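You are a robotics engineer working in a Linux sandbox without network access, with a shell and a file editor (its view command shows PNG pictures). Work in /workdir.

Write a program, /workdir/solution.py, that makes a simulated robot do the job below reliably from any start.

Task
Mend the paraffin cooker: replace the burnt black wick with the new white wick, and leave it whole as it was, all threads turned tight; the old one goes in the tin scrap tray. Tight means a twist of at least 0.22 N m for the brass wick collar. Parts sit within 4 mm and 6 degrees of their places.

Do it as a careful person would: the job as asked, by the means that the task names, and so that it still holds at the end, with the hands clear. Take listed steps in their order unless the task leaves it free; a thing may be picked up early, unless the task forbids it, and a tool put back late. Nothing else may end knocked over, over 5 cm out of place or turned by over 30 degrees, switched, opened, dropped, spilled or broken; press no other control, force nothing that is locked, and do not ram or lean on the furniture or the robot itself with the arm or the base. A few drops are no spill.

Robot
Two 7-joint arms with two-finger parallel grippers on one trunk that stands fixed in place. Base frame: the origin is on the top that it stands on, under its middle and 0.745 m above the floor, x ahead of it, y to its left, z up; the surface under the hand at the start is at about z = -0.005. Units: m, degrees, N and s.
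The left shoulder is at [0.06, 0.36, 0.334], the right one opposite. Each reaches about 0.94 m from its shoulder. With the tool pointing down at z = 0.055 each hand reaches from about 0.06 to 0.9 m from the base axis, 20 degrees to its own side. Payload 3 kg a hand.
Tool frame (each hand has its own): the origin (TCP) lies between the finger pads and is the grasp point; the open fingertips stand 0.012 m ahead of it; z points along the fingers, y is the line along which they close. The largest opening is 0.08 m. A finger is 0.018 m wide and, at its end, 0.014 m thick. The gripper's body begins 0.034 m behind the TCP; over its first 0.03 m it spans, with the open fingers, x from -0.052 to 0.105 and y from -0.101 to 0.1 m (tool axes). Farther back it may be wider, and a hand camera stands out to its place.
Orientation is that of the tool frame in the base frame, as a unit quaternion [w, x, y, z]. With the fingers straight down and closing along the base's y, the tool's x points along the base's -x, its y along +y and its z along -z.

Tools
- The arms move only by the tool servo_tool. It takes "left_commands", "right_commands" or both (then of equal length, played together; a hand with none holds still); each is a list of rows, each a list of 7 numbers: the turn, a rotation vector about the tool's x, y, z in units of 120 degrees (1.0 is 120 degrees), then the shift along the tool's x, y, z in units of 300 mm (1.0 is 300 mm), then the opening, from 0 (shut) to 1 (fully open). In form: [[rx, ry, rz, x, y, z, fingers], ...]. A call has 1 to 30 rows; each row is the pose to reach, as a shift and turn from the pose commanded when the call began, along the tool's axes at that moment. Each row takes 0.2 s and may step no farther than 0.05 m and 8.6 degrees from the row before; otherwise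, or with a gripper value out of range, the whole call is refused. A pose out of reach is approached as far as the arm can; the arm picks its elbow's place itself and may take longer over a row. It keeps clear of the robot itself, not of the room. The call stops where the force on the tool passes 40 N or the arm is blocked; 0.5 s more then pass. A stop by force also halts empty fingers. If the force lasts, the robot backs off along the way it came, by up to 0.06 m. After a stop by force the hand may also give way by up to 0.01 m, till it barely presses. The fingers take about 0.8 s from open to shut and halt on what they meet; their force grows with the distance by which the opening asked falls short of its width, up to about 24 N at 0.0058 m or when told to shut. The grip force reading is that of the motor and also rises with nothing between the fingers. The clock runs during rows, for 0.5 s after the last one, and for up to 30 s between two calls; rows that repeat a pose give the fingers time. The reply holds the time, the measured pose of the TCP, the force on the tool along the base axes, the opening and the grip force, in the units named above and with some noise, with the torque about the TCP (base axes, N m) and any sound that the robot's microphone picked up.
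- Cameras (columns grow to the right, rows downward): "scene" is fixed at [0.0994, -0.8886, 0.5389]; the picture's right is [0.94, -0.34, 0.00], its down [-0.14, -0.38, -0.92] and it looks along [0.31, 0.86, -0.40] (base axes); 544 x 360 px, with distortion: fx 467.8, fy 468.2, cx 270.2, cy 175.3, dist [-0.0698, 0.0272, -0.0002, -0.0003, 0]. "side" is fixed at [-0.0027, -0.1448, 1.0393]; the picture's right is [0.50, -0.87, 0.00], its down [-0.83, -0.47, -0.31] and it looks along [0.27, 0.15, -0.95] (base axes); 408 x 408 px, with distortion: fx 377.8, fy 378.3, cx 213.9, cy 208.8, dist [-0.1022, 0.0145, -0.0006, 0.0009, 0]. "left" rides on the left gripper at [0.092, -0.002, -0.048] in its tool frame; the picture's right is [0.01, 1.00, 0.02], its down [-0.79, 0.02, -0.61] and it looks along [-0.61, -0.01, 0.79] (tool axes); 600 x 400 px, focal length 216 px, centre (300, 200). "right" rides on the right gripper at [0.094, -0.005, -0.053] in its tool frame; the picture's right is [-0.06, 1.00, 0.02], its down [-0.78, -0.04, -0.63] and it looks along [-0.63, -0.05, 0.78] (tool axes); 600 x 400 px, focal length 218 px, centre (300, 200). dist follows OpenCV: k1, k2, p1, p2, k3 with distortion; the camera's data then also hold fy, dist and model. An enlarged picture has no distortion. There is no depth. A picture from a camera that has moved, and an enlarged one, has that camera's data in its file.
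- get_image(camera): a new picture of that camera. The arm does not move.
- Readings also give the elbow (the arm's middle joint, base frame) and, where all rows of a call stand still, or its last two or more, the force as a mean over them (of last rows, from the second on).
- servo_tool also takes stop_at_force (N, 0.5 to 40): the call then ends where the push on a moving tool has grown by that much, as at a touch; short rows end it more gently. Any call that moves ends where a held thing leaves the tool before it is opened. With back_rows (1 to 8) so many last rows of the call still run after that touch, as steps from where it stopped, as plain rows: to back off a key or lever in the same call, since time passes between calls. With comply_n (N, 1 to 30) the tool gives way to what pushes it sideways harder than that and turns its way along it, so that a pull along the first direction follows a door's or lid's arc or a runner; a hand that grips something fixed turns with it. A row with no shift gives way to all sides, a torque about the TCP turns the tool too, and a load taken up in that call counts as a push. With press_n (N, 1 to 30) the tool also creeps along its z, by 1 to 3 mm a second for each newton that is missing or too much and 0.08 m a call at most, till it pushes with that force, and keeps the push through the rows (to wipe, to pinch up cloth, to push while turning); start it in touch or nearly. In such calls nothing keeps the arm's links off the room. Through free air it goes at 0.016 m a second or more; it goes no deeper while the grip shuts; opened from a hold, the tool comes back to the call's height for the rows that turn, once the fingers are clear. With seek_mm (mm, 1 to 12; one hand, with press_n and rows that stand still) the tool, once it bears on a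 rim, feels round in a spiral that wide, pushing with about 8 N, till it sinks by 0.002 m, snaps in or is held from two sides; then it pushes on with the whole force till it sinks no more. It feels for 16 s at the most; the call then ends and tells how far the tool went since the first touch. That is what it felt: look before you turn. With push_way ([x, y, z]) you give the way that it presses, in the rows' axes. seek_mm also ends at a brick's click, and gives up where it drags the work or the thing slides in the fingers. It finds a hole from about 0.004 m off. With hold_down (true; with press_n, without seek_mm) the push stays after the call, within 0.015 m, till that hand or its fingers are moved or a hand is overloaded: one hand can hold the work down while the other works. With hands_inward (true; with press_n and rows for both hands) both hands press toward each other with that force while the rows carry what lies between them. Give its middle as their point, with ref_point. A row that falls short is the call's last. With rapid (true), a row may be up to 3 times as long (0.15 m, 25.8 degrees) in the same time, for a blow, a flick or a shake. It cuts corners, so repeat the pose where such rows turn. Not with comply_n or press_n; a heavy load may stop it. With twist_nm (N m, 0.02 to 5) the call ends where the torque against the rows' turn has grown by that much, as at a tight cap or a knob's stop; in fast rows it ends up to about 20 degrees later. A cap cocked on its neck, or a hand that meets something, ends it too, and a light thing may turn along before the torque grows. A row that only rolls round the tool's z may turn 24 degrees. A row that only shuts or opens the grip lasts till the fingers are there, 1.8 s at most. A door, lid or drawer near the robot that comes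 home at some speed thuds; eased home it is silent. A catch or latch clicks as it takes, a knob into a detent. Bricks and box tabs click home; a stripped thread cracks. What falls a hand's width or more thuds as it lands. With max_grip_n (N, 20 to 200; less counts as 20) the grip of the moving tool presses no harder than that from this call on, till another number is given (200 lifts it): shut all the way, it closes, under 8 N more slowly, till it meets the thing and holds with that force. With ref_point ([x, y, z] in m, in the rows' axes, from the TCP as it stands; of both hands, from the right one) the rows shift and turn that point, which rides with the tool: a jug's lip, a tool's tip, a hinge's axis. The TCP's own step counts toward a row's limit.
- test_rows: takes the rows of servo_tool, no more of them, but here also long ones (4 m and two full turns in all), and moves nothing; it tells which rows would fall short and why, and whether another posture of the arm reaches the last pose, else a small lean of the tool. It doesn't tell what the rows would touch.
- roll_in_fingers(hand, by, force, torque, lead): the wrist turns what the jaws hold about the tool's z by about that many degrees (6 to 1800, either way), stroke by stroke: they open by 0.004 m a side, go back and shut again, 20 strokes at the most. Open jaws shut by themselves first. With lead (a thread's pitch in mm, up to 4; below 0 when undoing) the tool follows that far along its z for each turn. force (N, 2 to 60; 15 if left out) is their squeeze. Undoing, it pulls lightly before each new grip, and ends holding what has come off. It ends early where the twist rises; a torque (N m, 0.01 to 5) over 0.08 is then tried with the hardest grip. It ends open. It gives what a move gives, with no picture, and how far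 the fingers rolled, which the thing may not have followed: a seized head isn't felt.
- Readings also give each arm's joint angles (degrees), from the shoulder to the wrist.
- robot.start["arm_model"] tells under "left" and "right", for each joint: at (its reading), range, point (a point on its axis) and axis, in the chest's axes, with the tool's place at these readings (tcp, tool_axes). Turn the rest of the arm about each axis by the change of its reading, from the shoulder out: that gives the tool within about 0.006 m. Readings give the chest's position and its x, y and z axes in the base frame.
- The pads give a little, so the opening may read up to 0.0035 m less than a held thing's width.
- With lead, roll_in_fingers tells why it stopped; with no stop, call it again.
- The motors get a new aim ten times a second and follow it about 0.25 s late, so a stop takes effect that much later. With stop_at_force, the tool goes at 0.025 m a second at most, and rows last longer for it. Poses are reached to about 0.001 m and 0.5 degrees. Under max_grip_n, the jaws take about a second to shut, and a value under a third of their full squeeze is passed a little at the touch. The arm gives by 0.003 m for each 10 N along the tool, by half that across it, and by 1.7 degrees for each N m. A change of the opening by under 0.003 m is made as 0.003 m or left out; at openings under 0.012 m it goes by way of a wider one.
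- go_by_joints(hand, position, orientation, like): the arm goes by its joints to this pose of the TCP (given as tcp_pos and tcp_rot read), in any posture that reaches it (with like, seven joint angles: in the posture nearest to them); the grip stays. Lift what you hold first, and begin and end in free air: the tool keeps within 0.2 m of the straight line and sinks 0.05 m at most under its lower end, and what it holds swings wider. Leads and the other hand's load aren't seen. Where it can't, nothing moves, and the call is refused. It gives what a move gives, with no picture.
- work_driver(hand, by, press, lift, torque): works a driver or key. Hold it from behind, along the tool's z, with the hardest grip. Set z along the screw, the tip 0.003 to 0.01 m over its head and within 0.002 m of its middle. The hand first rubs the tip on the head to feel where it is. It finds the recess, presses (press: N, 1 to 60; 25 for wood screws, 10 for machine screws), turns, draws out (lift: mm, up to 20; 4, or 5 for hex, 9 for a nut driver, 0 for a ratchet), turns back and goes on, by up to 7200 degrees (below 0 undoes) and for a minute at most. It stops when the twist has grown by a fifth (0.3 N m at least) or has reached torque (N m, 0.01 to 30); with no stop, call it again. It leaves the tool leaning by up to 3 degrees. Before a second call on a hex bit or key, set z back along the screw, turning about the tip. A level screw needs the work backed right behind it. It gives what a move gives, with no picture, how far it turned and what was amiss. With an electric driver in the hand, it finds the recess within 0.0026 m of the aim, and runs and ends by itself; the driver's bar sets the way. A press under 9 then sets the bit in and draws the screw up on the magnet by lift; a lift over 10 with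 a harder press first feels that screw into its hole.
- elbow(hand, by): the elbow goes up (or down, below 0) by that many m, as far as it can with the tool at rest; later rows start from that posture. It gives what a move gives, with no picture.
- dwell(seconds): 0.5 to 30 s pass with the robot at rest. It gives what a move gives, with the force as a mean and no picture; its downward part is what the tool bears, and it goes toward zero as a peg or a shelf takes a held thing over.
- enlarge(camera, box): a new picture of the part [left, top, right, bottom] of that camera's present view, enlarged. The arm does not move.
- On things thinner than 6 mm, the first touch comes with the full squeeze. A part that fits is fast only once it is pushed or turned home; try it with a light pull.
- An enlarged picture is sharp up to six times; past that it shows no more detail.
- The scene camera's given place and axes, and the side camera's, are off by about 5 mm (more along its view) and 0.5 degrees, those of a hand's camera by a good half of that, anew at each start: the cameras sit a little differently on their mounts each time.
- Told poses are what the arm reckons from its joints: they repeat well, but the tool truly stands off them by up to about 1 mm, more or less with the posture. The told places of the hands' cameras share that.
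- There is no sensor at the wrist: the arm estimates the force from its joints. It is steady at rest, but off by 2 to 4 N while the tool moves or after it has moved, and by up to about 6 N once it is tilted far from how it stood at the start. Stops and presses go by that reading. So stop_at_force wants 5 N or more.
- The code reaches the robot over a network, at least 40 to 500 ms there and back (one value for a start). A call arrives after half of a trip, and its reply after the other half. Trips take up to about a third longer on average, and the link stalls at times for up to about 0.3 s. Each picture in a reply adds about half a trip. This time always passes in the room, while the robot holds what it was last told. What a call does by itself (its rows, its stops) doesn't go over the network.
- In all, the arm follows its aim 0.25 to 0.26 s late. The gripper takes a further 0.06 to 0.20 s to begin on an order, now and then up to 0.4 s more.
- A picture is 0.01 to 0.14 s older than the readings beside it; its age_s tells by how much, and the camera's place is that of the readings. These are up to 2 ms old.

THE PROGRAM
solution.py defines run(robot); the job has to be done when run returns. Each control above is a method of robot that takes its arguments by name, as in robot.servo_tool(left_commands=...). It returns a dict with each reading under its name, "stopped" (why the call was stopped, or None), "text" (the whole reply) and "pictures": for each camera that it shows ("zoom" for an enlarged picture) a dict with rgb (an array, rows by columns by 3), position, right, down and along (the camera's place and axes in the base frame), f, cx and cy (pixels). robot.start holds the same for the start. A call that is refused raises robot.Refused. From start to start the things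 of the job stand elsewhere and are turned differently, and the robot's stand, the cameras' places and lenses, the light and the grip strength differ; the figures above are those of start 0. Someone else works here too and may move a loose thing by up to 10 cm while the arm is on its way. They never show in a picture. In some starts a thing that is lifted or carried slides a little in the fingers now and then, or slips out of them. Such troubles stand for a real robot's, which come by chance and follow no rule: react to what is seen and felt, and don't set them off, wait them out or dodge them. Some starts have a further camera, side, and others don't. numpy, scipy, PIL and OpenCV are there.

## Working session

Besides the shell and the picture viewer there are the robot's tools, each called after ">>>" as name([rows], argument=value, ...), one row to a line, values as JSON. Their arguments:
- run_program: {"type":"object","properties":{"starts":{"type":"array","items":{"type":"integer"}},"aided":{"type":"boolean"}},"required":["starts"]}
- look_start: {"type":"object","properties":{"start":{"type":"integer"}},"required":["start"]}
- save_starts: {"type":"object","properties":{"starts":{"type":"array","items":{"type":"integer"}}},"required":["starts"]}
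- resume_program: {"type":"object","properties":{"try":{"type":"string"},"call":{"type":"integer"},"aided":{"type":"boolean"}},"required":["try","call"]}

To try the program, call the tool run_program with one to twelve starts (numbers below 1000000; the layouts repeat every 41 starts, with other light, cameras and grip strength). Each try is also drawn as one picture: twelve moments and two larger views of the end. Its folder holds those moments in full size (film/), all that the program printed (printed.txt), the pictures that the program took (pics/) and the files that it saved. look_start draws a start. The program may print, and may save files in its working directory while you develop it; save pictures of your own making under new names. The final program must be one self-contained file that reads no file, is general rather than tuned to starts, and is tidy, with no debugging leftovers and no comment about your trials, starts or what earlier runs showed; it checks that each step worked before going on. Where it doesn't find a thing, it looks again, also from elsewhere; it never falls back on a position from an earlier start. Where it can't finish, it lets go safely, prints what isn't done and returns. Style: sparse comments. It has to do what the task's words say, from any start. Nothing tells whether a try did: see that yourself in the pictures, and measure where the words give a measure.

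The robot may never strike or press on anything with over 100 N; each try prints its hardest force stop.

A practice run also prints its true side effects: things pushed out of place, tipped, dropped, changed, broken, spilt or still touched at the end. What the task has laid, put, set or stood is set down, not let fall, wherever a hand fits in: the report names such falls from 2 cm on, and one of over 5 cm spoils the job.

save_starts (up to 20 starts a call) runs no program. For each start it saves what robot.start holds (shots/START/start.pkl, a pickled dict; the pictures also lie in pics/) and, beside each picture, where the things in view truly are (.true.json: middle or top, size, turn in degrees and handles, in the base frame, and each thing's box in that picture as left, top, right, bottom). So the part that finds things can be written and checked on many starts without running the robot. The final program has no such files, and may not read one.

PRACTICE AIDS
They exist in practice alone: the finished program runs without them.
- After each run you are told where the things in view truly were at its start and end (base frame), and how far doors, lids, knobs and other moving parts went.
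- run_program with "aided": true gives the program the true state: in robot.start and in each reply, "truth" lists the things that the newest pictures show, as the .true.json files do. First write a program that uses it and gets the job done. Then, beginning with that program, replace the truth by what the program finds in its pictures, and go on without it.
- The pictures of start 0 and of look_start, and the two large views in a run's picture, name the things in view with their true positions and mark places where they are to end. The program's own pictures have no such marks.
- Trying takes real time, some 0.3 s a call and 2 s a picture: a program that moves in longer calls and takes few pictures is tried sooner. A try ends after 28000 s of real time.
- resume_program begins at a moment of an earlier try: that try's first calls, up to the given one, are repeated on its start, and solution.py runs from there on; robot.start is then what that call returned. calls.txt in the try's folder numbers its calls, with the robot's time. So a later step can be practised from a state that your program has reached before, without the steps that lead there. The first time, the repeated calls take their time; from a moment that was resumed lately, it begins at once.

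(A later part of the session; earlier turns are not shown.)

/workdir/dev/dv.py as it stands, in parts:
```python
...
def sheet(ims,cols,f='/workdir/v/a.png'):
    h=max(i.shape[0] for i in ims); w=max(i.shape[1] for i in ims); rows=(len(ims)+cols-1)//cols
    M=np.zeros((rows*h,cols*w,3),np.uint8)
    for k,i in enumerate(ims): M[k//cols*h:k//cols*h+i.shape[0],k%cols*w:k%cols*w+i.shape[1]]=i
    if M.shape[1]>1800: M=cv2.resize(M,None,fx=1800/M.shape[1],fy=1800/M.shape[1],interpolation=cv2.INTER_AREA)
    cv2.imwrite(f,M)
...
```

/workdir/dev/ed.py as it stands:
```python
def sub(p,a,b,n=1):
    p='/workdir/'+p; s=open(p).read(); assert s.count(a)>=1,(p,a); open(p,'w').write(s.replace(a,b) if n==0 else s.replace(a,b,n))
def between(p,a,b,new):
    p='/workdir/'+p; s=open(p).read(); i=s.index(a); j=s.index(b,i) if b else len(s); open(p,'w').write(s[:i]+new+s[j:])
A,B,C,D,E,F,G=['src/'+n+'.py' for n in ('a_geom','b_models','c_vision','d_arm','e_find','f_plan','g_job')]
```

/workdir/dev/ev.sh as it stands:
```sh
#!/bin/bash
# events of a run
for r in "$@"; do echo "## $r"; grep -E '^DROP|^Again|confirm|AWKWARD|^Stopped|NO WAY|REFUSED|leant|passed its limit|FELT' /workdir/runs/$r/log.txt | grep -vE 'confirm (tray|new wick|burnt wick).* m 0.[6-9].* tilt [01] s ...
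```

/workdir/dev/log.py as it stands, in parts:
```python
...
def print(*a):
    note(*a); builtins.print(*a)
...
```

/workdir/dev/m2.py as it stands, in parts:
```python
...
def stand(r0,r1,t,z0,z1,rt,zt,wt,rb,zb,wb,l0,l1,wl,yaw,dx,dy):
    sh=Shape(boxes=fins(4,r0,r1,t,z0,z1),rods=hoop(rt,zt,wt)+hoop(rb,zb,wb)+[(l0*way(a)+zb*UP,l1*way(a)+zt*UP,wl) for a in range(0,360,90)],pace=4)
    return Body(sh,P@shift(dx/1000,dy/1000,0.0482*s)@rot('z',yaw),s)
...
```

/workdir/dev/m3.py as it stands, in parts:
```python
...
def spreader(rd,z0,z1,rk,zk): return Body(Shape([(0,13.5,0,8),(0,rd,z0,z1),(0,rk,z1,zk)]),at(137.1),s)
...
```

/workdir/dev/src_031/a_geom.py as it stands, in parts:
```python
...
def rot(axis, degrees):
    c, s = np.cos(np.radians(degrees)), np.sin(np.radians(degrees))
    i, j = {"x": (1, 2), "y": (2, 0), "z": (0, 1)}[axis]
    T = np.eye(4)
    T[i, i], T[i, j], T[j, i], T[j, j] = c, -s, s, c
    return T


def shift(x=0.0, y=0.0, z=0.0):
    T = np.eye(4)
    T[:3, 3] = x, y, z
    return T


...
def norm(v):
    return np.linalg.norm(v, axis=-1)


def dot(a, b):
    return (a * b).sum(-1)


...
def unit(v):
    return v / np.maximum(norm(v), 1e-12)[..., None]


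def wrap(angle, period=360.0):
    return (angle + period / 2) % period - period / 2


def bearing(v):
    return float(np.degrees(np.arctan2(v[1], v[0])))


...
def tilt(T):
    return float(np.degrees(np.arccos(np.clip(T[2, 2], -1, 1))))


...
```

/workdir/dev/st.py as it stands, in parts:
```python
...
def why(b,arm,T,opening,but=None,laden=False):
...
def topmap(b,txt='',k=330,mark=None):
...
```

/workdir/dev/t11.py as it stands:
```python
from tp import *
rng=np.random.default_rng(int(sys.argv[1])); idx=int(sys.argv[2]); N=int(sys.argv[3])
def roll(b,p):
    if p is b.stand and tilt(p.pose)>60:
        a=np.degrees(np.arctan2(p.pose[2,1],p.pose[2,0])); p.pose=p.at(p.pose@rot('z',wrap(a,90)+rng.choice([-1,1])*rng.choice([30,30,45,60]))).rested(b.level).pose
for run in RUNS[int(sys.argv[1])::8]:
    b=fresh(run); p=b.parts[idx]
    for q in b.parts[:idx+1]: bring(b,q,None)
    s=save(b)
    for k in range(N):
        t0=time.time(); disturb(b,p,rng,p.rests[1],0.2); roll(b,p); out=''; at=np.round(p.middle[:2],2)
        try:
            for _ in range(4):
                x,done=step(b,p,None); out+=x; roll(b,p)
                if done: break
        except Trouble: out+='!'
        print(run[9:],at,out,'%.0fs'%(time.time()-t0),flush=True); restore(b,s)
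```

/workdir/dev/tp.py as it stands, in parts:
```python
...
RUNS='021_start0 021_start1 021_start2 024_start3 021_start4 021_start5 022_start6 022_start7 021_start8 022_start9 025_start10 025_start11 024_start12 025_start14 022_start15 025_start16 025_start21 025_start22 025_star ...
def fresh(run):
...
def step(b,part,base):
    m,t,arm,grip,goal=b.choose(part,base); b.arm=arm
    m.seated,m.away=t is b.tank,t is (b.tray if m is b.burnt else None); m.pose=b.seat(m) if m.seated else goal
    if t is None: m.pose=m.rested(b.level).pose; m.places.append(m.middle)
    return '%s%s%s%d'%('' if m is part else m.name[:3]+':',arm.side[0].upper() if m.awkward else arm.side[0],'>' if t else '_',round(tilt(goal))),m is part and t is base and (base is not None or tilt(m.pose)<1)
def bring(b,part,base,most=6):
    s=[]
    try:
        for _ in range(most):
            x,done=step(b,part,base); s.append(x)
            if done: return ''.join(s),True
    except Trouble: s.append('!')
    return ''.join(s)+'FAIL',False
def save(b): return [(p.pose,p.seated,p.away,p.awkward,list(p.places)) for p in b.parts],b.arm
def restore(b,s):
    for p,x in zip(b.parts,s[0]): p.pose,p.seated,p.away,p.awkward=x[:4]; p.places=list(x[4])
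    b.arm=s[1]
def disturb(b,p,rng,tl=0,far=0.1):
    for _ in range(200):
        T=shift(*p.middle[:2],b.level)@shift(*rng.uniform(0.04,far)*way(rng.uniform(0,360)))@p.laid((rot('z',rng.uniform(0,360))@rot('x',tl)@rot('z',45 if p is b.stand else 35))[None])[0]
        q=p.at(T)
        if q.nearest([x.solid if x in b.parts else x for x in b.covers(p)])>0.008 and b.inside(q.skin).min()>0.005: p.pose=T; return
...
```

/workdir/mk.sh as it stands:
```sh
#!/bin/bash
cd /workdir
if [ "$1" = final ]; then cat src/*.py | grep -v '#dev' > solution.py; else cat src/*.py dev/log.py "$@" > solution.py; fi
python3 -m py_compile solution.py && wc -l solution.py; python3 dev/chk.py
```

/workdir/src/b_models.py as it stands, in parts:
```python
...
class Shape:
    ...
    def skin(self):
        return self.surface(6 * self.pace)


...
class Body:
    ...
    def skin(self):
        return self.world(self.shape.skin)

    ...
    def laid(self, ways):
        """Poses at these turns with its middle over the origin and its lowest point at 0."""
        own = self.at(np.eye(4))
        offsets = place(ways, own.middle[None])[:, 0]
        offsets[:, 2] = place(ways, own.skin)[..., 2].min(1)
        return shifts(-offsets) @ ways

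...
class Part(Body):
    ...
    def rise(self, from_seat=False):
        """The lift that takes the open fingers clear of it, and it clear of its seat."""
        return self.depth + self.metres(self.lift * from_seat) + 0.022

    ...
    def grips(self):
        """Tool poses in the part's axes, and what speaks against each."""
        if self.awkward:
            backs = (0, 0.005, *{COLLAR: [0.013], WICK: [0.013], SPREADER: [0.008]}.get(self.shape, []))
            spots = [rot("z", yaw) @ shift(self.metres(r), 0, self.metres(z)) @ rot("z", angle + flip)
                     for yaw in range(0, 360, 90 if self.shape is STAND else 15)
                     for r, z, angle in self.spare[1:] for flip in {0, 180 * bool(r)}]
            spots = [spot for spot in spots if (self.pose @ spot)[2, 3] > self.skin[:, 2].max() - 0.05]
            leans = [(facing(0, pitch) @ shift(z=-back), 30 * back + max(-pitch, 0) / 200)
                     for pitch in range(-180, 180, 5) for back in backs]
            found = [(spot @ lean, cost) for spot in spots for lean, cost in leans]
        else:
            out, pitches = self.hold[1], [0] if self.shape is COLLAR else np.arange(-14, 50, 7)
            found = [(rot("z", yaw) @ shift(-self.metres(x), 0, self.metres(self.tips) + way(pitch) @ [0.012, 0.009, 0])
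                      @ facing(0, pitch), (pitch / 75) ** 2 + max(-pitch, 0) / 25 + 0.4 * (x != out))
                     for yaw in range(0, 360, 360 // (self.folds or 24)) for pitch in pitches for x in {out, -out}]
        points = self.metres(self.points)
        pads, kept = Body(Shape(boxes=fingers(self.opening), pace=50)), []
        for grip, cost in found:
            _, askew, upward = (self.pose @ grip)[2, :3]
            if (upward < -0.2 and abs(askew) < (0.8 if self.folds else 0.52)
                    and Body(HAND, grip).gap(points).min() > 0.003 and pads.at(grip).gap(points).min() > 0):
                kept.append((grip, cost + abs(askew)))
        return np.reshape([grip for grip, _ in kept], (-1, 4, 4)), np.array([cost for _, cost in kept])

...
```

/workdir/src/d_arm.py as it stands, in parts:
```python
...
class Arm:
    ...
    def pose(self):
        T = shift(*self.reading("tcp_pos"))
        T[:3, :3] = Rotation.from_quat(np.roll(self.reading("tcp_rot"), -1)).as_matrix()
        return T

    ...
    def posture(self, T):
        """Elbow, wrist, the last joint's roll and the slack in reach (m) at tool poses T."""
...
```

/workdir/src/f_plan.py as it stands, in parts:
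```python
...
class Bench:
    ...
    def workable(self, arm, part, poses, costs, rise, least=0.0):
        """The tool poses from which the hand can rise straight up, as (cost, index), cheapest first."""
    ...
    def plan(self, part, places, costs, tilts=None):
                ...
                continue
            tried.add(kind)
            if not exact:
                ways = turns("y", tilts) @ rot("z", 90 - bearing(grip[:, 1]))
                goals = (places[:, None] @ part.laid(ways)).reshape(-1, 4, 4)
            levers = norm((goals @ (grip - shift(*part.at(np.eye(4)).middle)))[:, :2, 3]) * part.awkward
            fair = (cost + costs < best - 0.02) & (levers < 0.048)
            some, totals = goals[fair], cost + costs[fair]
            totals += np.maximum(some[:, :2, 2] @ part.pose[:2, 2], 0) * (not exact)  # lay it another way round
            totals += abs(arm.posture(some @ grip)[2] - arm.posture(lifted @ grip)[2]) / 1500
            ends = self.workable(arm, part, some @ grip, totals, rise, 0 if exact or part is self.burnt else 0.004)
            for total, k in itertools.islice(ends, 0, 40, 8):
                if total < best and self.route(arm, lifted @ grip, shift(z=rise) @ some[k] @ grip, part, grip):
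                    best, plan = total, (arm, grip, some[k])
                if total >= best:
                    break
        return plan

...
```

```bash
cd /workdir/dev && cat > t14.py <<'EOF'
from tp import *
rng=np.random.default_rng(int(sys.argv[1])); idx=int(sys.argv[2]); N=3; want=eval(sys.argv[3]); ims=[]
for i,run in enumerate(RUNS[int(sys.argv[1])::8]):
    b=fresh(run); p=b.parts[idx]
    for q in b.parts[:idx+1]: bring(b,q,None)
    s=save(b)
    for k in range(N):
        disturb(b,p,rng,p.rests[1],0.2)
        if (i,k) in want:
          try:
            for _ in range(3):
                out=[]
                for p.awkward in (False,True):
                    g,c=p.grips(); w=[x for a in b.arms for x in b.workable(a,p,p.pose@g,c,p.rise())]; A=[round(180-tilt(g[k])) for _,k in w]; out.append((len(g),len(w),min(A,default=0),max(A,default=0)))
                print(run[9:],np.round(p.middle,2),np.round(p.pose[:2,2],1),np.round(p.pose[2,:2],2),out,flush=True)
                if not w:
                    for j in np.argsort(c)[:60:12]: print('    ',np.round((p.pose@g[j])[:3,2],2),why(b,b.arms[1],p.pose@g[j],p.opening,p))
                    ims.append(topmap(b,mark=p))
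                print(step(b,p,None))
          except Trouble: print('!')
        restore(b,s)
if ims: sheet(ims,3)
EOF
export OMP_NUM_THREADS=1; (python3 t14.py 2 2 '[(1,2),(2,0)]' > /tmp/a.txt 2>&1 &);  python3 t14.py 3 3 '[(1,1)]'; sleep 15; cat /tmp/a.txt
```

```text
11 [ 0.35 -0.59  0.03] [-0.8  0.6] [0.56 0.8 ] [(16, 0, 0, 0), (40, 0, 0, 0)]
     [-0.77  0.56 -0.29] wallL -67 table -4 STAND_HULL[  33 -103  -34] 21
     [-0.77  0.56 -0.29] wallL -67 table -61 wall 11
     [-0.79  0.55 -0.29] wallL -69 table -59 wall 12
     [-0.7   0.61 -0.36] wallL -56 table -49 slack -8
('pot:r_0', False)
11 [ 0.35 -0.59  0.03] [-0.8  0.6] [0.56 0.8 ] [(16, 0, 0, 0), (40, 0, 0, 0)]
     [-0.77  0.56 -0.29] wallL -67 table -4 wall 40
     [-0.77  0.56 -0.29] wallL -67 table -61 wall 11
     [-0.79  0.55 -0.29] wallL -69 table -59 wall 12
     [-0.7   0.61 -0.36] wallL -56 table -49 slack -8
!
10 [ 0.33 -0.73  0.04] [-0.9  0.4] [0.57 0.82] [(0, 0, 0, 0), (422, 23, 125, 145)]
('R_90', False)
10 [ 0.14 -0.7   0.04] [0.5 0.9] [0.5  0.87] [(0, 0, 0, 0), (466, 71, 125, 160)]
('R_90', False)
10 [ 0.26 -0.74  0.04] [-0.9  0.5] [0.5  0.87] [(0, 0, 0, 0), (466, 62, 125, 160)]
('R_90', False)
23 [ 0.53 -0.53  0.03] [0.8 0.6] [0.57 0.82] [(0, 0, 0, 0), (422, 5, 125, 130)]
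('R_90', False)
23 [ 0.46 -0.7   0.03] [-0.5  0.9] [0.5  0.87] [(0, 0, 0, 0), (466, 52, 125, 150)]
('R_90', False)
23 [ 0.1  -0.7   0.03] [1.  0.3] [0.5  0.87] [(0, 0, 0, 0), (466, 72, 125, 160)]
('R_90', False)
```

```bash
cd /workdir/dev && cat > t15.py <<'EOF'
from tp import *
b=fresh('025_start23'); p=b.casing
for q in b.parts[:3]: bring(b,q,None)
print(b.stand.middle,b.spreader.middle)
arm=b.arms[1]
for pos in ((0.1,-0.7),(0.3,-0.7),(0.45,-0.45)):
  row=[]
  for h in range(0,360,30):
    p.pose=shift(*pos,b.level)@p.laid((rot('z',h+90)@rot('x',90)@rot('z',30))[None])[0]; p.awkward=True
    g,c=p.grips(); top=np.array([180-tilt(x)<90 for x in g]); w=[k for _,k in b.workable(arm,p,p.pose@g,c,p.rise())]
    row.append('%d:%d/%d'%(wrap(h-bearing(p.middle-arm.shoulder)),top[w].sum(),(~top[w]).sum()))
    if h==0 and pos[0]==0.1:
        for k in [k for k in np.argsort(c) if top[k]][:60:5]: print(round(180-tilt(g[k])),np.round((p.pose@g[k])[2,:3],2),why(b,arm,p.pose@g[k],p.opening,p),np.round(arm.posture(p.pose@g[k])[2]))
  print(pos,' '.join(row))
EOF
export OMP_NUM_THREADS=1; python3 t15.py
```

```text
[ 0.295  -0.6     0.0588] [ 0.295  -0.3     0.0045]
40 [-0.77  0.   -0.64] STAND_HULL[  36  -92 -134] -39 table -25 STAND_HULLL7 -4 -151.0
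20 [-0.94  0.   -0.34] table -56 STAND_HULL[  36  -92 -152] -55 STAND_HULLL6 -46 -147.0
25 [-0.91  0.   -0.42] STAND_HULLL7 -74 STAND_HULL[  36  -73 -152] -72 table -49 -142.0
20 [ 0.94 -0.   -0.34] STAND_HULLL8 -80 STAND_HULL[ -33   66 -110] -47 table 1 39.0
30 [-0.87  0.   -0.5 ] STAND_HULL[  36  -92 -152] -55 table -39 STAND_HULLL6 -19 -149.0
45 [-0.71  0.   -0.71] STAND_HULL[  36  -92 -134] -31 table -13 STAND_HULLL7 -2 -152.0
35 [-0.82  0.   -0.57] STAND_HULLL7 -69 STAND_HULL[  36  -92 -134] -54 table -31 -144.0
15 [-0.97  0.   -0.26] STAND_HULLL7 -81 STAND_HULL[  18  -54 -152] -70 table -61 -141.0
40 [ 0.77 -0.   -0.64] STAND_HULL[ -33  103 -110] -30 STAND_HULLL7 -4 table 21 29.0
20 [ 0.94 -0.   -0.34] STAND_HULLL7 -79 STAND_HULL[ -33   66 -110] -52 table 3 38.0
20 [-0.91  0.26 -0.33] STAND_HULL[   0  -92 -152] -60 table -48 STAND_HULLL6 -39 -130.0
20 [-0.91  0.26 -0.33] STAND_HULLL8 -95 STAND_HULL[   0  -54 -152] -74 table -66 -124.0
(0.1, -0.7) 83:0/62 113:0/73 143:0/73 173:0/67 -156:0/47 -126:3/15 -96:39/0 -66:40/0 -36:40/0 -6:37/0 23:25/0 53:13/11
(0.3, -0.7) 54:0/0 84:0/0 114:0/25 144:0/33 174:0/37 -155:0/4 -125:0/0 -95:0/0 -65:16/0 -35:21/0 -5:24/0 24:4/0
(0.45, -0.45) 12:0/0 42:0/0 72:0/0 102:0/0 132:0/0 162:0/0 -167:0/0 -137:0/0 -107:0/0 -77:0/0 -47:0/0 -17:0/0
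```

```bash
cd /workdir/dev && cat > e9.py <<'EOF'
from ed import *
sub(F,'''            totals += np.maximum(some[:, :2, 2] @ part.pose[:2, 2], 0) * (not exact)  # lay it another way round
''','''            tops, outward = some[:, :2, 2], unit(some[:, :2, 3] - arm.shoulder[:2])
            totals += norm(tops) - dot(tops, outward)  # a lying part is easiest to right with its top outward
''')
sub(B,'''            spots = [spot for spot in spots if (self.pose @ spot)[2, 3] > self.skin[:, 2].max() - 0.05]
''','')
EOF
python3 e9.py; cd ..; ./mk.sh; cd dev; export OMP_NUM_THREADS=1; ( (python3 t11.py 2 2 3; python3 t11.py 0 0 4; python3 t11.py 5 5 2 ) > /tmp/a.txt 2>&1 &); (python3 t11.py 3 3 3; python3 t11.py 1 1 3) > /tmp/b.txt 2>&1; paste /tmp/a.txt /tmp/b.txt
```

```text
2035 solution.py
2 [0.25 0.4 ] L_90L_0 5s	3 [ 0.15 -0.62] R_0 1s
2 [0.23 0.29] R_90R_90R_90L_0 18s	3 [ 0.21 -0.58] R_0 1s
2 [0.34 0.35] L_0 2s	3 [ 0.1  -0.64] R_102R_0 2s
10 [ 0.06 -0.76] R_0 2s	11 [ 0.3  -0.83] pot:r_0R_0 2s
10 [ 0.14 -0.8 ] R_90R_0 7s	11 [ 0.35 -0.59] pot:r_0R_50 1s
10 [ 0.33 -0.73] R_90R_0 5s	11 [ 0.35 -0.63] pot:r_0R_0 2s
23 [ 0.53 -0.53] R_90R_90R_90R_0 27s	36 [0.4  0.26] R_40 1s
23 [ 0.59 -0.7 ] R_0 1s	36 [0.34 0.01] R_40 2s
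23 [ 0.58 -0.67] R_90R_0 12s	36 [0.43 0.23] R_0 7s
0 [ 0.21 -0.69] R_20 5s	1 [ 0.42 -0.24] L_147R_60 26s
0 [ 0.04 -0.69] R_20 2s	1 [ 0.44 -0.29] R_60 22s
0 [ 0.22 -0.68] r_0 1s	1 [ 0.41 -0.13] L_70 13s
0 [ 0.24 -0.7 ] R_20 2s	9 [ 0.51 -0.44] R_60 14s
8 [ 0.6  -0.71] R_20 2s	9 [ 0.64 -0.38] R_60 12s
8 [ 0.48 -0.79] R_20 2s	9 [ 0.69 -0.37] R_70 6s
8 [ 0.59 -0.8 ] r_0 1s	22 [0.5  0.04] ! 2s
8 [ 0.44 -0.61] R_20 3s	22 [0.57 0.14] L_60 12s
21 [ 0.3  -0.14] r_0 1s	22 [0.59 0.11] L_70 11s
21 [ 0.25 -0.12] L_89r_0 4s	
21 [ 0.25 -0.18] L_20 4s	
21 [ 0.29 -0.1 ] l_0 1s	
5 [0.63 0.14] L_10 2s	
5 [0.65 0.33] L_10 3s	
14 [0.67 0.3 ] L_30 4s	
14 [0.45 0.11] R_20 3s	
```

```bash
cd /workdir && ./mk.sh dev/drop.py
```

```text
2061 solution.py
```

>>> run_program(starts=[136,137,138,140,142,145], aided=true)

```text
start 136: the program ran to its end; ended at 5622 s after 1525 calls; force stops 0; side effects: none; picture: runs/035_start136/film.png
truly, at the start (base frame, m): green paraffin cooker tank middle [0.336, -0.103, 0.044], turned -84.0 degrees; new white wick middle [0.37, 0.122, 0.013], turned 93.0 degrees; flanged outer sleeve middle [0.336, -0.103, 0.111], turned -84.0 degrees; orange burner casing middle [0.336, -0.103, 0.112], turned -84.0 degrees; flame spreader middle [0.336, -0.103, 0.156], turned -84.0 degrees; black pot stand middle [0.336, -0.103, 0.12], turned -84.0 degrees; brass wick collar middle [0.336, -0.103, 0.062], turned -84.0 degrees; tin scrap tray top [0.156, 0.129, 0.0], turned -104.0 degrees; paraffin cooker leaflet middle [0.619, -0.228, 0.134], turned -77.0 degrees
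truly, at the end (base frame, m): green paraffin cooker tank middle [0.336, -0.103, 0.044], turned -84.0 degrees; new white wick middle [0.384, 0.145, 0.019], turned -125.0 degrees; flanged outer sleeve middle [0.549, 0.328, 0.034], turned -22.0 degrees; orange burner casing middle [0.396, -0.325, 0.032], turned -120.0 degrees; flame spreader middle [0.622, -0.625, 0.01], turned -150.0 degrees; black pot stand middle [0.371, -0.55, 0.067], turned -150.0 degrees; brass wick collar middle [0.54, 0.181, 0.007], turned 129.0 degrees; burnt black wick middle [0.151, 0.127, 0.017], turned 145.0 degrees; tin scrap tray top [0.156, 0.129, 0.0], turned -104.0 degrees
Stopped: something that the job needs is nowhere to be seen.
Not done: fit the new wick; fit the collar; tighten the collar; fit the inner sleeve; fit the outer sleeve; fit the casing; fit the flame spreader; fit the pot stand.

start 137: the program ran to its end; ended at 2820 s after 839 calls; force stops 0; side effects: none; picture: runs/035_start137/film.png
truly, at the start (base frame, m): green paraffin cooker tank middle [0.32, -0.198, 0.048], turned -95.0 degrees; new white wick middle [0.124, -0.008, 0.016], turned -105.0 degrees; flanged outer sleeve middle [0.32, -0.198, 0.116], turned -95.0 degrees; orange burner casing middle [0.32, -0.198, 0.117], turned -95.0 degrees; flame spreader middle [0.32, -0.198, 0.163], turned -95.0 degrees; black pot stand middle [0.32, -0.198, 0.126], turned -95.0 degrees; brass wick collar middle [0.32, -0.198, 0.067], turned -95.0 degrees; tin scrap tray top [0.259, 0.128, 0.003], turned 169.0 degrees; paraffin cooker leaflet middle [0.588, -0.16, 0.137], turned -85.0 degrees
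truly, at the end (base frame, m): green paraffin cooker tank middle [0.32, -0.198, 0.048], turned -95.0 degrees; new white wick middle [0.124, -0.008, 0.016], turned -105.0 degrees; narrow inner sleeve middle [0.339, -0.5, 0.035], turned 51.0 degrees; flanged outer sleeve middle [0.395, 0.0, 0.038], turned -75.0 degrees; orange burner casing middle [0.345, 0.375, 0.036], turned -15.0 degrees; flame spreader middle [0.218, -0.624, 0.013], turned -153.0 degrees; black pot stand middle [0.564, -0.646, 0.072], turned -150.0 degrees; burnt black wick middle [0.32, -0.198, 0.078], turned -95.0 degrees; tin scrap tray top [0.259, 0.128, 0.003], turned 169.0 degrees
Stopped: something that the job needs is nowhere to be seen.
Not done: take off the collar; put the burnt wick in the tray; fit the new wick; fit the collar; tighten the collar; fit the inner sleeve; fit the outer sleeve; fit the casing; fit the flame spreader; fit the pot stand.

start 138: the program ran to its end; ended at 585 s after 171 calls; force stops 0; side effects: none; picture: runs/035_start138/film.png
truly, at the start (base frame, m): green paraffin cooker tank middle [0.396, -0.217, 0.04], turned -131.0 degrees; new white wick middle [0.332, -0.001, 0.011], turned -94.0 degrees; flanged outer sleeve middle [0.396, -0.217, 0.101], turned -131.0 degrees; orange burner casing middle [0.396, -0.217, 0.102], turned -131.0 degrees; flame spreader middle [0.396, -0.217, 0.142], turned -131.0 degrees; black pot stand middle [0.396, -0.217, 0.109], turned -131.0 degrees; brass wick collar middle [0.396, -0.217, 0.056], turned -131.0 degrees; tin scrap tray top [0.329, 0.154, 0.0], turned -68.0 degrees; paraffin cooker leaflet middle [0.654, -0.105, 0.123], turned -91.0 degrees
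truly, at the end (base frame, m): green paraffin cooker tank middle [0.396, -0.217, 0.04], turned -131.0 degrees; new white wick middle [0.332, -0.001, 0.011], turned -94.0 degrees; narrow inner sleeve middle [0.551, -0.24, 0.027], turned -159.0 degrees; flanged outer sleeve middle [0.443, -0.215, 0.096], turned -125.0 degrees; orange burner casing middle [0.444, -0.215, 0.096], turned -95.0 degrees; flame spreader middle [0.544, -0.184, 0.009], turned -19.0 degrees; black pot stand middle [0.345, -0.593, 0.06], turned 160.0 degrees; brass wick collar middle [0.396, -0.217, 0.056], turned -131.0 degrees; burnt black wick middle [0.396, -0.217, 0.067], turned -131.0 degrees; tin scrap tray top [0.329, 0.154, 0.0], turned -68.0 degrees
Stopped: no hand can move the flame spreader.
Not done: take off the flame spreader; take off the casing; take off the outer sleeve; take off the inner sleeve; take off the collar; put the burnt wick in the tray; fit the new wick; fit the collar; tighten the collar; fit the inner sleeve; fit the outer sleeve; fit the casing; fit the flame spreader; fit the pot stand.

start 140: the program ran to its end; ended at 2762 s after 1170 calls; force stops 0; side effects: wick burnt was dropped, not set down; picture: runs/035_start140/film.png
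truly, at the start (base frame, m): green paraffin cooker tank middle [0.271, -0.194, 0.04], turned -70.0 degrees; new white wick middle [0.186, 0.003, 0.011], turned 82.0 degrees; flanged outer sleeve middle [0.271, -0.194, 0.101], turned -70.0 degrees; orange burner casing middle [0.271, -0.194, 0.102], turned -70.0 degrees; flame spreader middle [0.271, -0.194, 0.143], turned -70.0 degrees; black pot stand middle [0.271, -0.194, 0.11], turned -70.0 degrees; brass wick collar middle [0.271, -0.194, 0.057], turned -70.0 degrees; tin scrap tray top [0.134, 0.098, 0.0], turned -78.0 degrees; paraffin cooker leaflet middle [0.578, -0.101, 0.128], turned -80.0 degrees
truly, at the end (base frame, m): green paraffin cooker tank middle [0.267, -0.193, 0.04], turned -86.0 degrees; new white wick middle [0.267, -0.193, 0.067], turned 72.0 degrees; narrow inner sleeve middle [0.267, -0.193, 0.106], turned 72.0 degrees; flanged outer sleeve middle [0.267, -0.193, 0.101], turned -83.0 degrees; orange burner casing middle [0.267, -0.193, 0.102], turned -86.0 degrees; flame spreader middle [0.267, -0.194, 0.143], turned -99.0 degrees; black pot stand middle [0.266, -0.193, 0.11], turned -175.0 degrees; brass wick collar middle [0.267, -0.193, 0.057], turned 33.0 degrees; burnt black wick middle [0.15, 0.11, 0.022], turned 175.0 degrees; tin scrap tray top [0.134, 0.097, 0.0], turned -78.0 degrees

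start 142: the program ran to its end; ended at 928 s after 403 calls; force stops 79, the hardest at 60 N; side effects: none; picture: runs/035_start142/film.png
truly, at the start (base frame, m): green paraffin cooker tank middle [0.167, -0.146, 0.035], turned -88.0 degrees; new white wick middle [0.223, 0.102, 0.006], turned 125.0 degrees; flanged outer sleeve middle [0.167, -0.146, 0.095], turned -88.0 degrees; orange burner casing middle [0.167, -0.146, 0.096], turned -88.0 degrees; flame spreader middle [0.167, -0.146, 0.136], turned -88.0 degrees; black pot stand middle [0.167, -0.146, 0.103], turned -88.0 degrees; brass wick collar middle [0.167, -0.146, 0.051], turned -88.0 degrees; tin scrap tray top [0.185, 0.262, -0.005], turned -75.0 degrees; paraffin cooker leaflet middle [0.503, -0.239, 0.127], turned -79.0 degrees
truly, at the end (base frame, m): green paraffin cooker tank middle [0.16, -0.146, 0.035], turned -87.0 degrees; new white wick middle [0.223, 0.102, 0.006], turned 125.0 degrees; narrow inner sleeve middle [0.16, -0.145, 0.1], turned -88.0 degrees; flanged outer sleeve middle [0.163, -0.145, 0.095], turned -88.0 degrees; orange burner casing middle [0.195, -0.211, 0.077], turned -124.0 degrees; flame spreader middle [0.32, -0.325, 0.003], turned -29.0 degrees; black pot stand middle [0.47, 0.326, 0.055], turned -15.0 degrees; brass wick collar middle [0.16, -0.146, 0.051], turned -93.0 degrees; tin scrap tray top [0.185, 0.262, -0.005], turned -75.0 degrees
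Stopped: too many steps went wrong.
Not done: take off the casing; take off the outer sleeve; take off the inner sleeve; take off the collar; put the burnt wick in the tray; fit the new wick; fit the collar; tighten the collar; fit the inner sleeve; fit the outer sleeve; fit the casing; fit the flame spreader; fit the pot stand.

start 145: the program ran to its end; ended at 2090 s after 812 calls; force stops 0; side effects: none; picture: runs/035_start145/film.png
truly, at the start (base frame, m): green paraffin cooker tank middle [0.239, -0.147, 0.04], turned -70.0 degrees; new white wick middle [0.233, 0.123, 0.01], turned 177.0 degrees; flanged outer sleeve middle [0.239, -0.147, 0.101], turned -70.0 degrees; orange burner casing middle [0.239, -0.147, 0.102], turned -70.0 degrees; flame spreader middle [0.239, -0.147, 0.143], turned -70.0 degrees; black pot stand middle [0.239, -0.147, 0.11], turned -70.0 degrees; tin scrap tray top [0.384, 0.143, -0.001], turned -135.0 degrees; tin scrap tray middle [0.384, 0.143, 0.007], turned -135.0 degrees; paraffin cooker leaflet middle [0.471, -0.214, 0.138], turned -95.0 degrees
truly, at the end (base frame, m): green paraffin cooker tank middle [0.241, -0.142, 0.04], turned -75.0 degrees; new white wick middle [0.241, -0.142, 0.067], turned 157.0 degrees; narrow inner sleeve middle [0.241, -0.143, 0.106], turned -86.0 degrees; flanged outer sleeve middle [0.241, -0.142, 0.101], turned -150.0 degrees; orange burner casing middle [0.692, 0.194, 0.032], turned -16.0 degrees; flame spreader middle [0.394, 0.401, 0.007], turned 15.0 degrees; black pot stand middle [0.52, -0.574, 0.061], turned 60.0 degrees; brass wick collar middle [0.241, -0.142, 0.056], turned -154.0 degrees; burnt black wick middle [0.386, 0.143, 0.014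], turned 79.0 degrees; tin scrap tray top [0.384, 0.143, -0.001], turned -135.0 degrees
Stopped: no hand can move the casing.
Not done: fit the casing; fit the flame spreader; fit the pot stand.
```

```bash
cd /workdir; dev/ev.sh $(cd runs; ls -d 035_*) | grep -v 'Lost \[\] lower/go/move/jaws' | sed 's/ err.* tilt/ T/' | uniq -c | cut -c6-110 | head -110
```

```text
 1 ## 035_start136
 1 DROP casing [ 413 -264 206.]
 1  confirm casing v31 m 0.93 [ 365 -300 32.] tilt 0 T 0
 1 Again outer sleeve Lost [] lower/go 462
 1  confirm outer sleeve v42 m 0.79 [548 327 34.] tilt 0 T 0
 1 DROP collar [438 66 99.]
 1  confirm collar v62 m 0.8 [411 28 7.] tilt 0 T 0
 1 == collar None right 15 [0.54 0.18] AWKWARD 0 -> 0 126
 1 DROP burnt wick [322 109 126.]
 1  confirm burnt wick v73 m 0.57 [330 55 19.] tilt 95 T 98
 1 == burnt wick tray right 65 [0.157 0.128] AWKWARD 95 -> 0 153
 1 DROP new wick [458 133 106.]
 1 Again new wick Lost [] lower/go 1172
 1  confirm new wick v91 m 0.83 [452 -20 13.] tilt 180 T 180
 1 == new wick None right 130 [0.416 0.165] AWKWARD 180 -> 105 297
 1  confirm new wick v100 m 0.56 [420 180 19.] tilt 95 T 98
 1 == new wick None left 100 [0.365 0.144] AWKWARD 95 -> 95 358
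 1  confirm new wick v109 m 0.0 [193 156 13.] tilt 0 T 98
 1  confirm new wick v112 m 0.0 [385 145 20.] tilt 95 T 98
 1  confirm new wick v115 m 0.0 [421 5 21.] tilt 95 T 98
 1  confirm new wick v118 m 0.0 [385 145 20.] tilt 95 T 98
 1  confirm new wick v121 m 0.0 [533 182 13.] tilt 0 T 98
 1  confirm new wick v127 m 0.0 [384 137 13.] tilt 0 T 98
 1  confirm new wick v130 m 0.0 [384 137 13.] tilt 0 T 98
 1  confirm new wick v133 m 0.0 [435 -11 21.] tilt 95 T 98
 1  confirm new wick v136 m 0.0 [426 -0 21.] tilt 95 T 98
 1  confirm new wick v139 m 0.0 [387 166 13.] tilt 0 T 98
 1  confirm new wick v145 m 0.0 [385 148 13.] tilt 0 T 98
 1  confirm new wick v148 m 0.0 [380 142 21.] tilt 95 T 98
 1  confirm new wick v151 m 0.0 [538 243 21.] tilt 95 T 98
 1  confirm new wick v157 m 0.0 [385 146 21.] tilt 95 T 98
 1  confirm new wick v160 m 0.55 [385 145 20.] tilt 95 T 98
 1 == new wick tank left 35 [ 0.335 -0.103] AWKWARD 95 -> 0 952
 1 Again new wick Again ['new wick'] take/approach/see 2254
 1  confirm new wick v167 m 0.0 [189 164 13.] tilt 0 T 98
 1  confirm new wick v170 m 0.0 [283 16 33.] tilt 98 T 98
 1  confirm new wick v173 m 0.51 [169 199 21.] tilt 95 T 98
 1 == new wick None right 100 [0.366 0.228] AWKWARD 95 -> 95 1149
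 1 Again new wick Again ['new wick'] take/approach/see 2472
 1  confirm new wick v180 m 0.0 [177 196 21.] tilt 95 T 98
 1  confirm new wick v183 m 0.0 [177 88 13.] tilt 0 T 98
 1  confirm new wick v189 m 0.0 [384 144 20.] tilt 95 T 98
 1  confirm new wick v192 m 0.0 [246 -65 86.] tilt 71 T 98
 1  confirm new wick v195 m 0.0 [172 197 20.] tilt 95 T 98
 1  confirm new wick v198 m 0.0 [127 133 21.] tilt 95 T 98
 1  confirm new wick v204 m 0.0 [210 141 27.] tilt 69 T 98
 1  confirm new wick v207 m 0.0 [214 127 22.] tilt 72 T 98
 1  confirm new wick v210 m 0.0 [373 331 13.] tilt 0 T 98
 1  confirm new wick v216 m 0.0 [374 312 13.] tilt 0 T 98
 1  confirm new wick v219 m 0.51 [105 171 20.] tilt 95 T 98
 1 == new wick None right 125 [0.326 0.188] AWKWARD 95 -> 95 1653
 1 Again new wick Again ['new wick'] take/approach/see 3192
 1  confirm new wick v226 m 0.0 [216 93 21.] tilt 95 T 98
 1  confirm new wick v229 m 0.0 [173 166 22.] tilt 95 T 98
 1  confirm new wick v232 m 0.0 [149 59 21.] tilt 95 T 98
 1  confirm new wick v238 m 0.52 [385 144 19.] tilt 95 T 98
 1 == new wick tank left 35 [ 0.335 -0.103] AWKWARD 95 -> 0 1801
 1 Again new wick Again ['new wick'] take/approach/see 3434
 1  confirm new wick v245 m 0.0 [188 164 13.] tilt 0 T 98
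 1  confirm new wick v248 m 0.0 [280 16 34.] tilt 99 T 98
 1  confirm new wick v251 m 0.0 [386 151 21.] tilt 95 T 98
 1  confirm new wick v254 m 0.0 [350 32 21.] tilt 120 T 98
 1  confirm new wick v257 m 0.0 [382 164 13.] tilt 0 T 98
 1  confirm new wick v263 m 0.0 [384 136 13.] tilt 180 T 98
 1  confirm new wick v266 m 0.0 [384 137 14.] tilt 180 T 98
 1  confirm new wick v269 m 0.0 [418 9 21.] tilt 95 T 98
 1  confirm new wick v272 m 0.0 [ 350 -138 89.] tilt 137 T 98
 1  confirm new wick v278 m 0.0 [542 200 21.] tilt 20 T 98
 1  confirm new wick v281 m 0.0 [542 200 21.] tilt 20 T 98
 1  confirm new wick v284 m 0.0 [383 149 14.] tilt 0 T 98
 1  confirm new wick v287 m 0.0 [540 189 21.] tilt 8 T 98
 1  confirm new wick v293 m 0.0 [384 146 21.] tilt 95 T 98
 1  confirm new wick v296 m 0.0 [534 210 16.] tilt 162 T 98
 1  confirm new wick v299 m 0.0 [372 313 13.] tilt 0 T 98
 1  confirm new wick v305 m 0.0 [384 144 20.] tilt 95 T 98
 1  confirm new wick v308 m 0.0 [161 201 21.] tilt 95 T 98
 1  confirm new wick v311 m 0.0 [173 196 21.] tilt 95 T 98
 1  confirm new wick v314 m 0.0 [153 130 13.] tilt 180 T 98
 1  confirm new wick v320 m 0.0 [380 140 14.] tilt 180 T 98
 1  confirm new wick v323 m 0.0 [384 144 21.] tilt 95 T 98
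 1  confirm new wick v326 m 0.0 [336 17 34.] tilt 93 T 98
 1  confirm new wick v329 m 0.0 [364 13 21.] tilt 95 T 98
 1  confirm new wick v332 m 0.0 [ 333 -154 74.] tilt 132 T 98
 1  confirm new wick v338 m 0.0 [382 139 13.] tilt 0 T 98
 1  confirm new wick v341 m 0.0 [524 -9 21.] tilt 95 T 98
 1  confirm new wick v344 m 0.0 [380 136 14.] tilt 0 T 98
 1  confirm new wick v347 m 0.0 [530 -7 21.] tilt 95 T 98
 1  confirm new wick v350 m 0.0 [ 399 -294 13.] tilt 180 T 98
 1  confirm new wick v356 m 0.0 [541 181 12.] tilt 0 T 98
 1  confirm new wick v359 m 0.0 [549 1 30.] tilt 100 T 98
 1  confirm new wick v362 m 0.0 [530 -4 27.] tilt 100 T 98
 1  confirm new wick v365 m 0.0 [531 -4 28.] tilt 101 T 98
 1  confirm new wick v368 m 0.0 [552 1 28.] tilt 101 T 98
 1  confirm new wick v374 m 0.0 [559 348 14.] tilt 0 T 98
 1  confirm new wick v380 m 0.0 [ 401 -295 13.] tilt 0 T 98
 1  confirm new wick v383 m 0.0 [ 383 -339 19.] tilt 8 T 98
 1 Stopped: something that the job needs is nowhere to be seen.
 1 ## 035_start137
 1 DROP flame spreader [ 361 -300 237.]
 1  confirm flame spreader v27 m 0.82 [ 431 -431 12.] tilt 0 T 0
 1 DROP inner sleeve [ 318 -480 137.]
 1  confirm inner sleeve v42 m 0.56 [ 394 -461 19.] tilt 90 T 90
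 1 DROP pot stand [ 542 -666 180.]
 1  confirm pot stand v49 m 0.82 [ 565 -646 71.] tilt 0 T 0
 1 == inner sleeve None right 65 [ 0.34 -0.5 ] AWKWARD 90 -> 0 132
 1 DROP collar [382 -50 149.]
 1  confirm collar v73 m -0.0 [326 -77 29.] tilt 90 T 100
 1  confirm collar v76 m -0.0 [ 404 -111 30.] tilt 90 T 100
 1  confirm collar v79 m -0.0 [325 -68 30.] tilt 90 T 100
 1  confirm collar v82 m -0.0 [ 415 -117 29.] tilt 90 T 100
```

```bash
cd /workdir && dev/ev.sh 035_start138 035_start140 035_start145 | grep -v 'Lost \[\] lower/go/move/jaws' | sed 's/ err.* tilt/ T/' | uniq -c | cut -c6-110 | head -60;  dev/ev.sh 035_start142 | head -8 | cut -c1-120; cd dev; cat > t16.py <<'EOF'
from dv import *
R='/workdir/runs/035_start136/'
sheet([cv2.imread(R+'o%03d.jpg'%n) for n in (160,161,162,163,73,74)],3)
EOF
python3 t16.py
```

```text
 1 ## 035_start138
 1 DROP pot stand [ 432 -326 318.]
 1  confirm pot stand v26 m 0.0 [ 455 -230 155.] tilt 93 T 61
 1  confirm pot stand v32 m 0.65 [ 516 -207 103.] tilt 60 T 61
 1 == pot stand None right 70 [ 0.346 -0.598] AWKWARD 60 -> 20 561
 1  confirm pot stand v41 m 0.84 [ 345 -593 60.] tilt 0 T 0
 1 Again flame spreader Lost [] take/clasp/jaws/send 528
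 1  confirm flame spreader v48 m 0.63 [ 544 -184 9.] tilt 147 T 147
 1 Stopped: no hand can move the flame spreader.
 1 ## 035_start140
 1 DROP flame spreader [ 358 -358 206.]
 1  confirm flame spreader v27 m 0.75 [ 322 -320 10.] tilt 147 T 146
 1 == flame spreader None right 170 [0.376 0.336] AWKWARD 147 -> 147 93
 1  confirm flame spreader v36 m 0.49 [378 342 10.] tilt 153 T 146
 1 == flame spreader None left 130 [0.335 0.291] AWKWARD 153 -> 70 128
 1 Again flame spreader Again ['flame spreader'] take/approach/see 489
 1  confirm flame spreader v43 m 0.58 [379 342 9.] tilt 153 T 146
 1 == flame spreader None left 130 [0.335 0.291] AWKWARD 153 -> 70 156
 1 Again flame spreader Again ['flame spreader'] take/approach/see 555
 1  confirm flame spreader v50 m 0.57 [379 342 9.] tilt 153 T 146
 1 == flame spreader None left 130 [0.335 0.291] AWKWARD 153 -> 70 181
 1 Again flame spreader Again ['flame spreader'] take/approach/see 621
 1  confirm flame spreader v57 m 0.58 [378 341 9.] tilt 153 T 146
 1 == flame spreader None left 130 [0.335 0.291] AWKWARD 153 -> 70 206
 1 Again flame spreader Again ['flame spreader'] take/approach/see 686
 1  confirm flame spreader v64 m 0.57 [378 342 9.] tilt 153 T 146
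 1 == flame spreader None left 130 [0.335 0.291] AWKWARD 153 -> 70 230
 1 Again flame spreader Again ['flame spreader'] take/approach/see 748
 1  confirm flame spreader v71 m 0.56 [379 342 9.] tilt 153 T 146
 1 == flame spreader None left 130 [0.335 0.291] AWKWARD 153 -> 70 251
 1 Again flame spreader Again ['flame spreader'] take/approach/see 807
 1  confirm flame spreader v78 m 0.66 [379 342 10.] tilt 147 T 146
 1 == flame spreader None left 130 [0.335 0.291] AWKWARD 147 -> 70 273
 1  confirm flame spreader v87 m 0.73 [322 264 7.] tilt 0 T 0
 1 DROP inner sleeve [ 353 -434 108.]
 1  confirm inner sleeve v102 m 0.64 [ 426 -412 14.] tilt 90 T 91
 1 == inner sleeve None right 80 [ 0.38 -0.46] AWKWARD 90 -> 0 326
 1 DROP collar [304 -80 134.]
 1  confirm collar v124 m 0.81 [ 296 -114 60.] tilt 11 T 11
 1 DROP burnt wick [138 98 117.]
 1  confirm burnt wick v135 m 0.67 [150 110 21.] tilt 95 T 93
 1 DROP new wick [198 -22 106.]
 1 DROP outer sleeve [292 19 153.]
 1  confirm outer sleeve v179 m 0.68 [302 14 31.] tilt 0 T 0
 1 DROP casing [ 367 -464 199.]
 1  confirm casing v191 m 0.95 [ 314 -549 29.] tilt 0 T 0
 1 DROP pot stand [ 549 -578 313.]
 1  confirm pot stand v208 m 0.8 [ 570 -599 61.] tilt 0 T 0
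 1 ## 035_start145
 1 DROP pot stand [ 267 -162 464.]
 1  confirm pot stand v23 m 0.65 [ 254 -150 114.] tilt 4 T 4
 1 DROP outer sleeve [ 240 -244 226.]
 1  confirm outer sleeve v42 m 0.69 [ 200 -380 27.] tilt 102 T 102
 1 == outer sleeve None right 55 [0.304 0.336] AWKWARD 102 -> 10 214
 1  confirm outer sleeve v51 m 0.77 [305 341 29.] tilt 0 T 0
 1 DROP collar [298 -24 130.]
 1  confirm collar v71 m 0.81 [274 -82 58.] tilt 9 T 9
 1 == collar None left 0 [0.58 0.38] AWKWARD 9 -> 0 262
 1 DROP burnt wick [335 76 126.]
 1  confirm burnt wick v82 m 0.73 [334 75 10.] tilt 180 T 180
## 035_start142
DROP flame spreader [ 168 -146 276.]
Again flame spreader Lost [] lower/go/move/jaws/send 261
 confirm flame spreader v27 m 0.76 [ 168 -147 136.] tilt 0 err [-0.5 -0.5] z 0.5 tilt 0
DROP casing [ 245 -193 267.]
Again casing Lost [] lower/go/move/jaws/send 412
 confirm casing v38 m 0.85 [ 201 -214 78.] tilt 10 err [-0.2 -0.5] z 4.8 yaw -0.6 tilt 9
Again casing Again [] take/approach/go/balk 482
```

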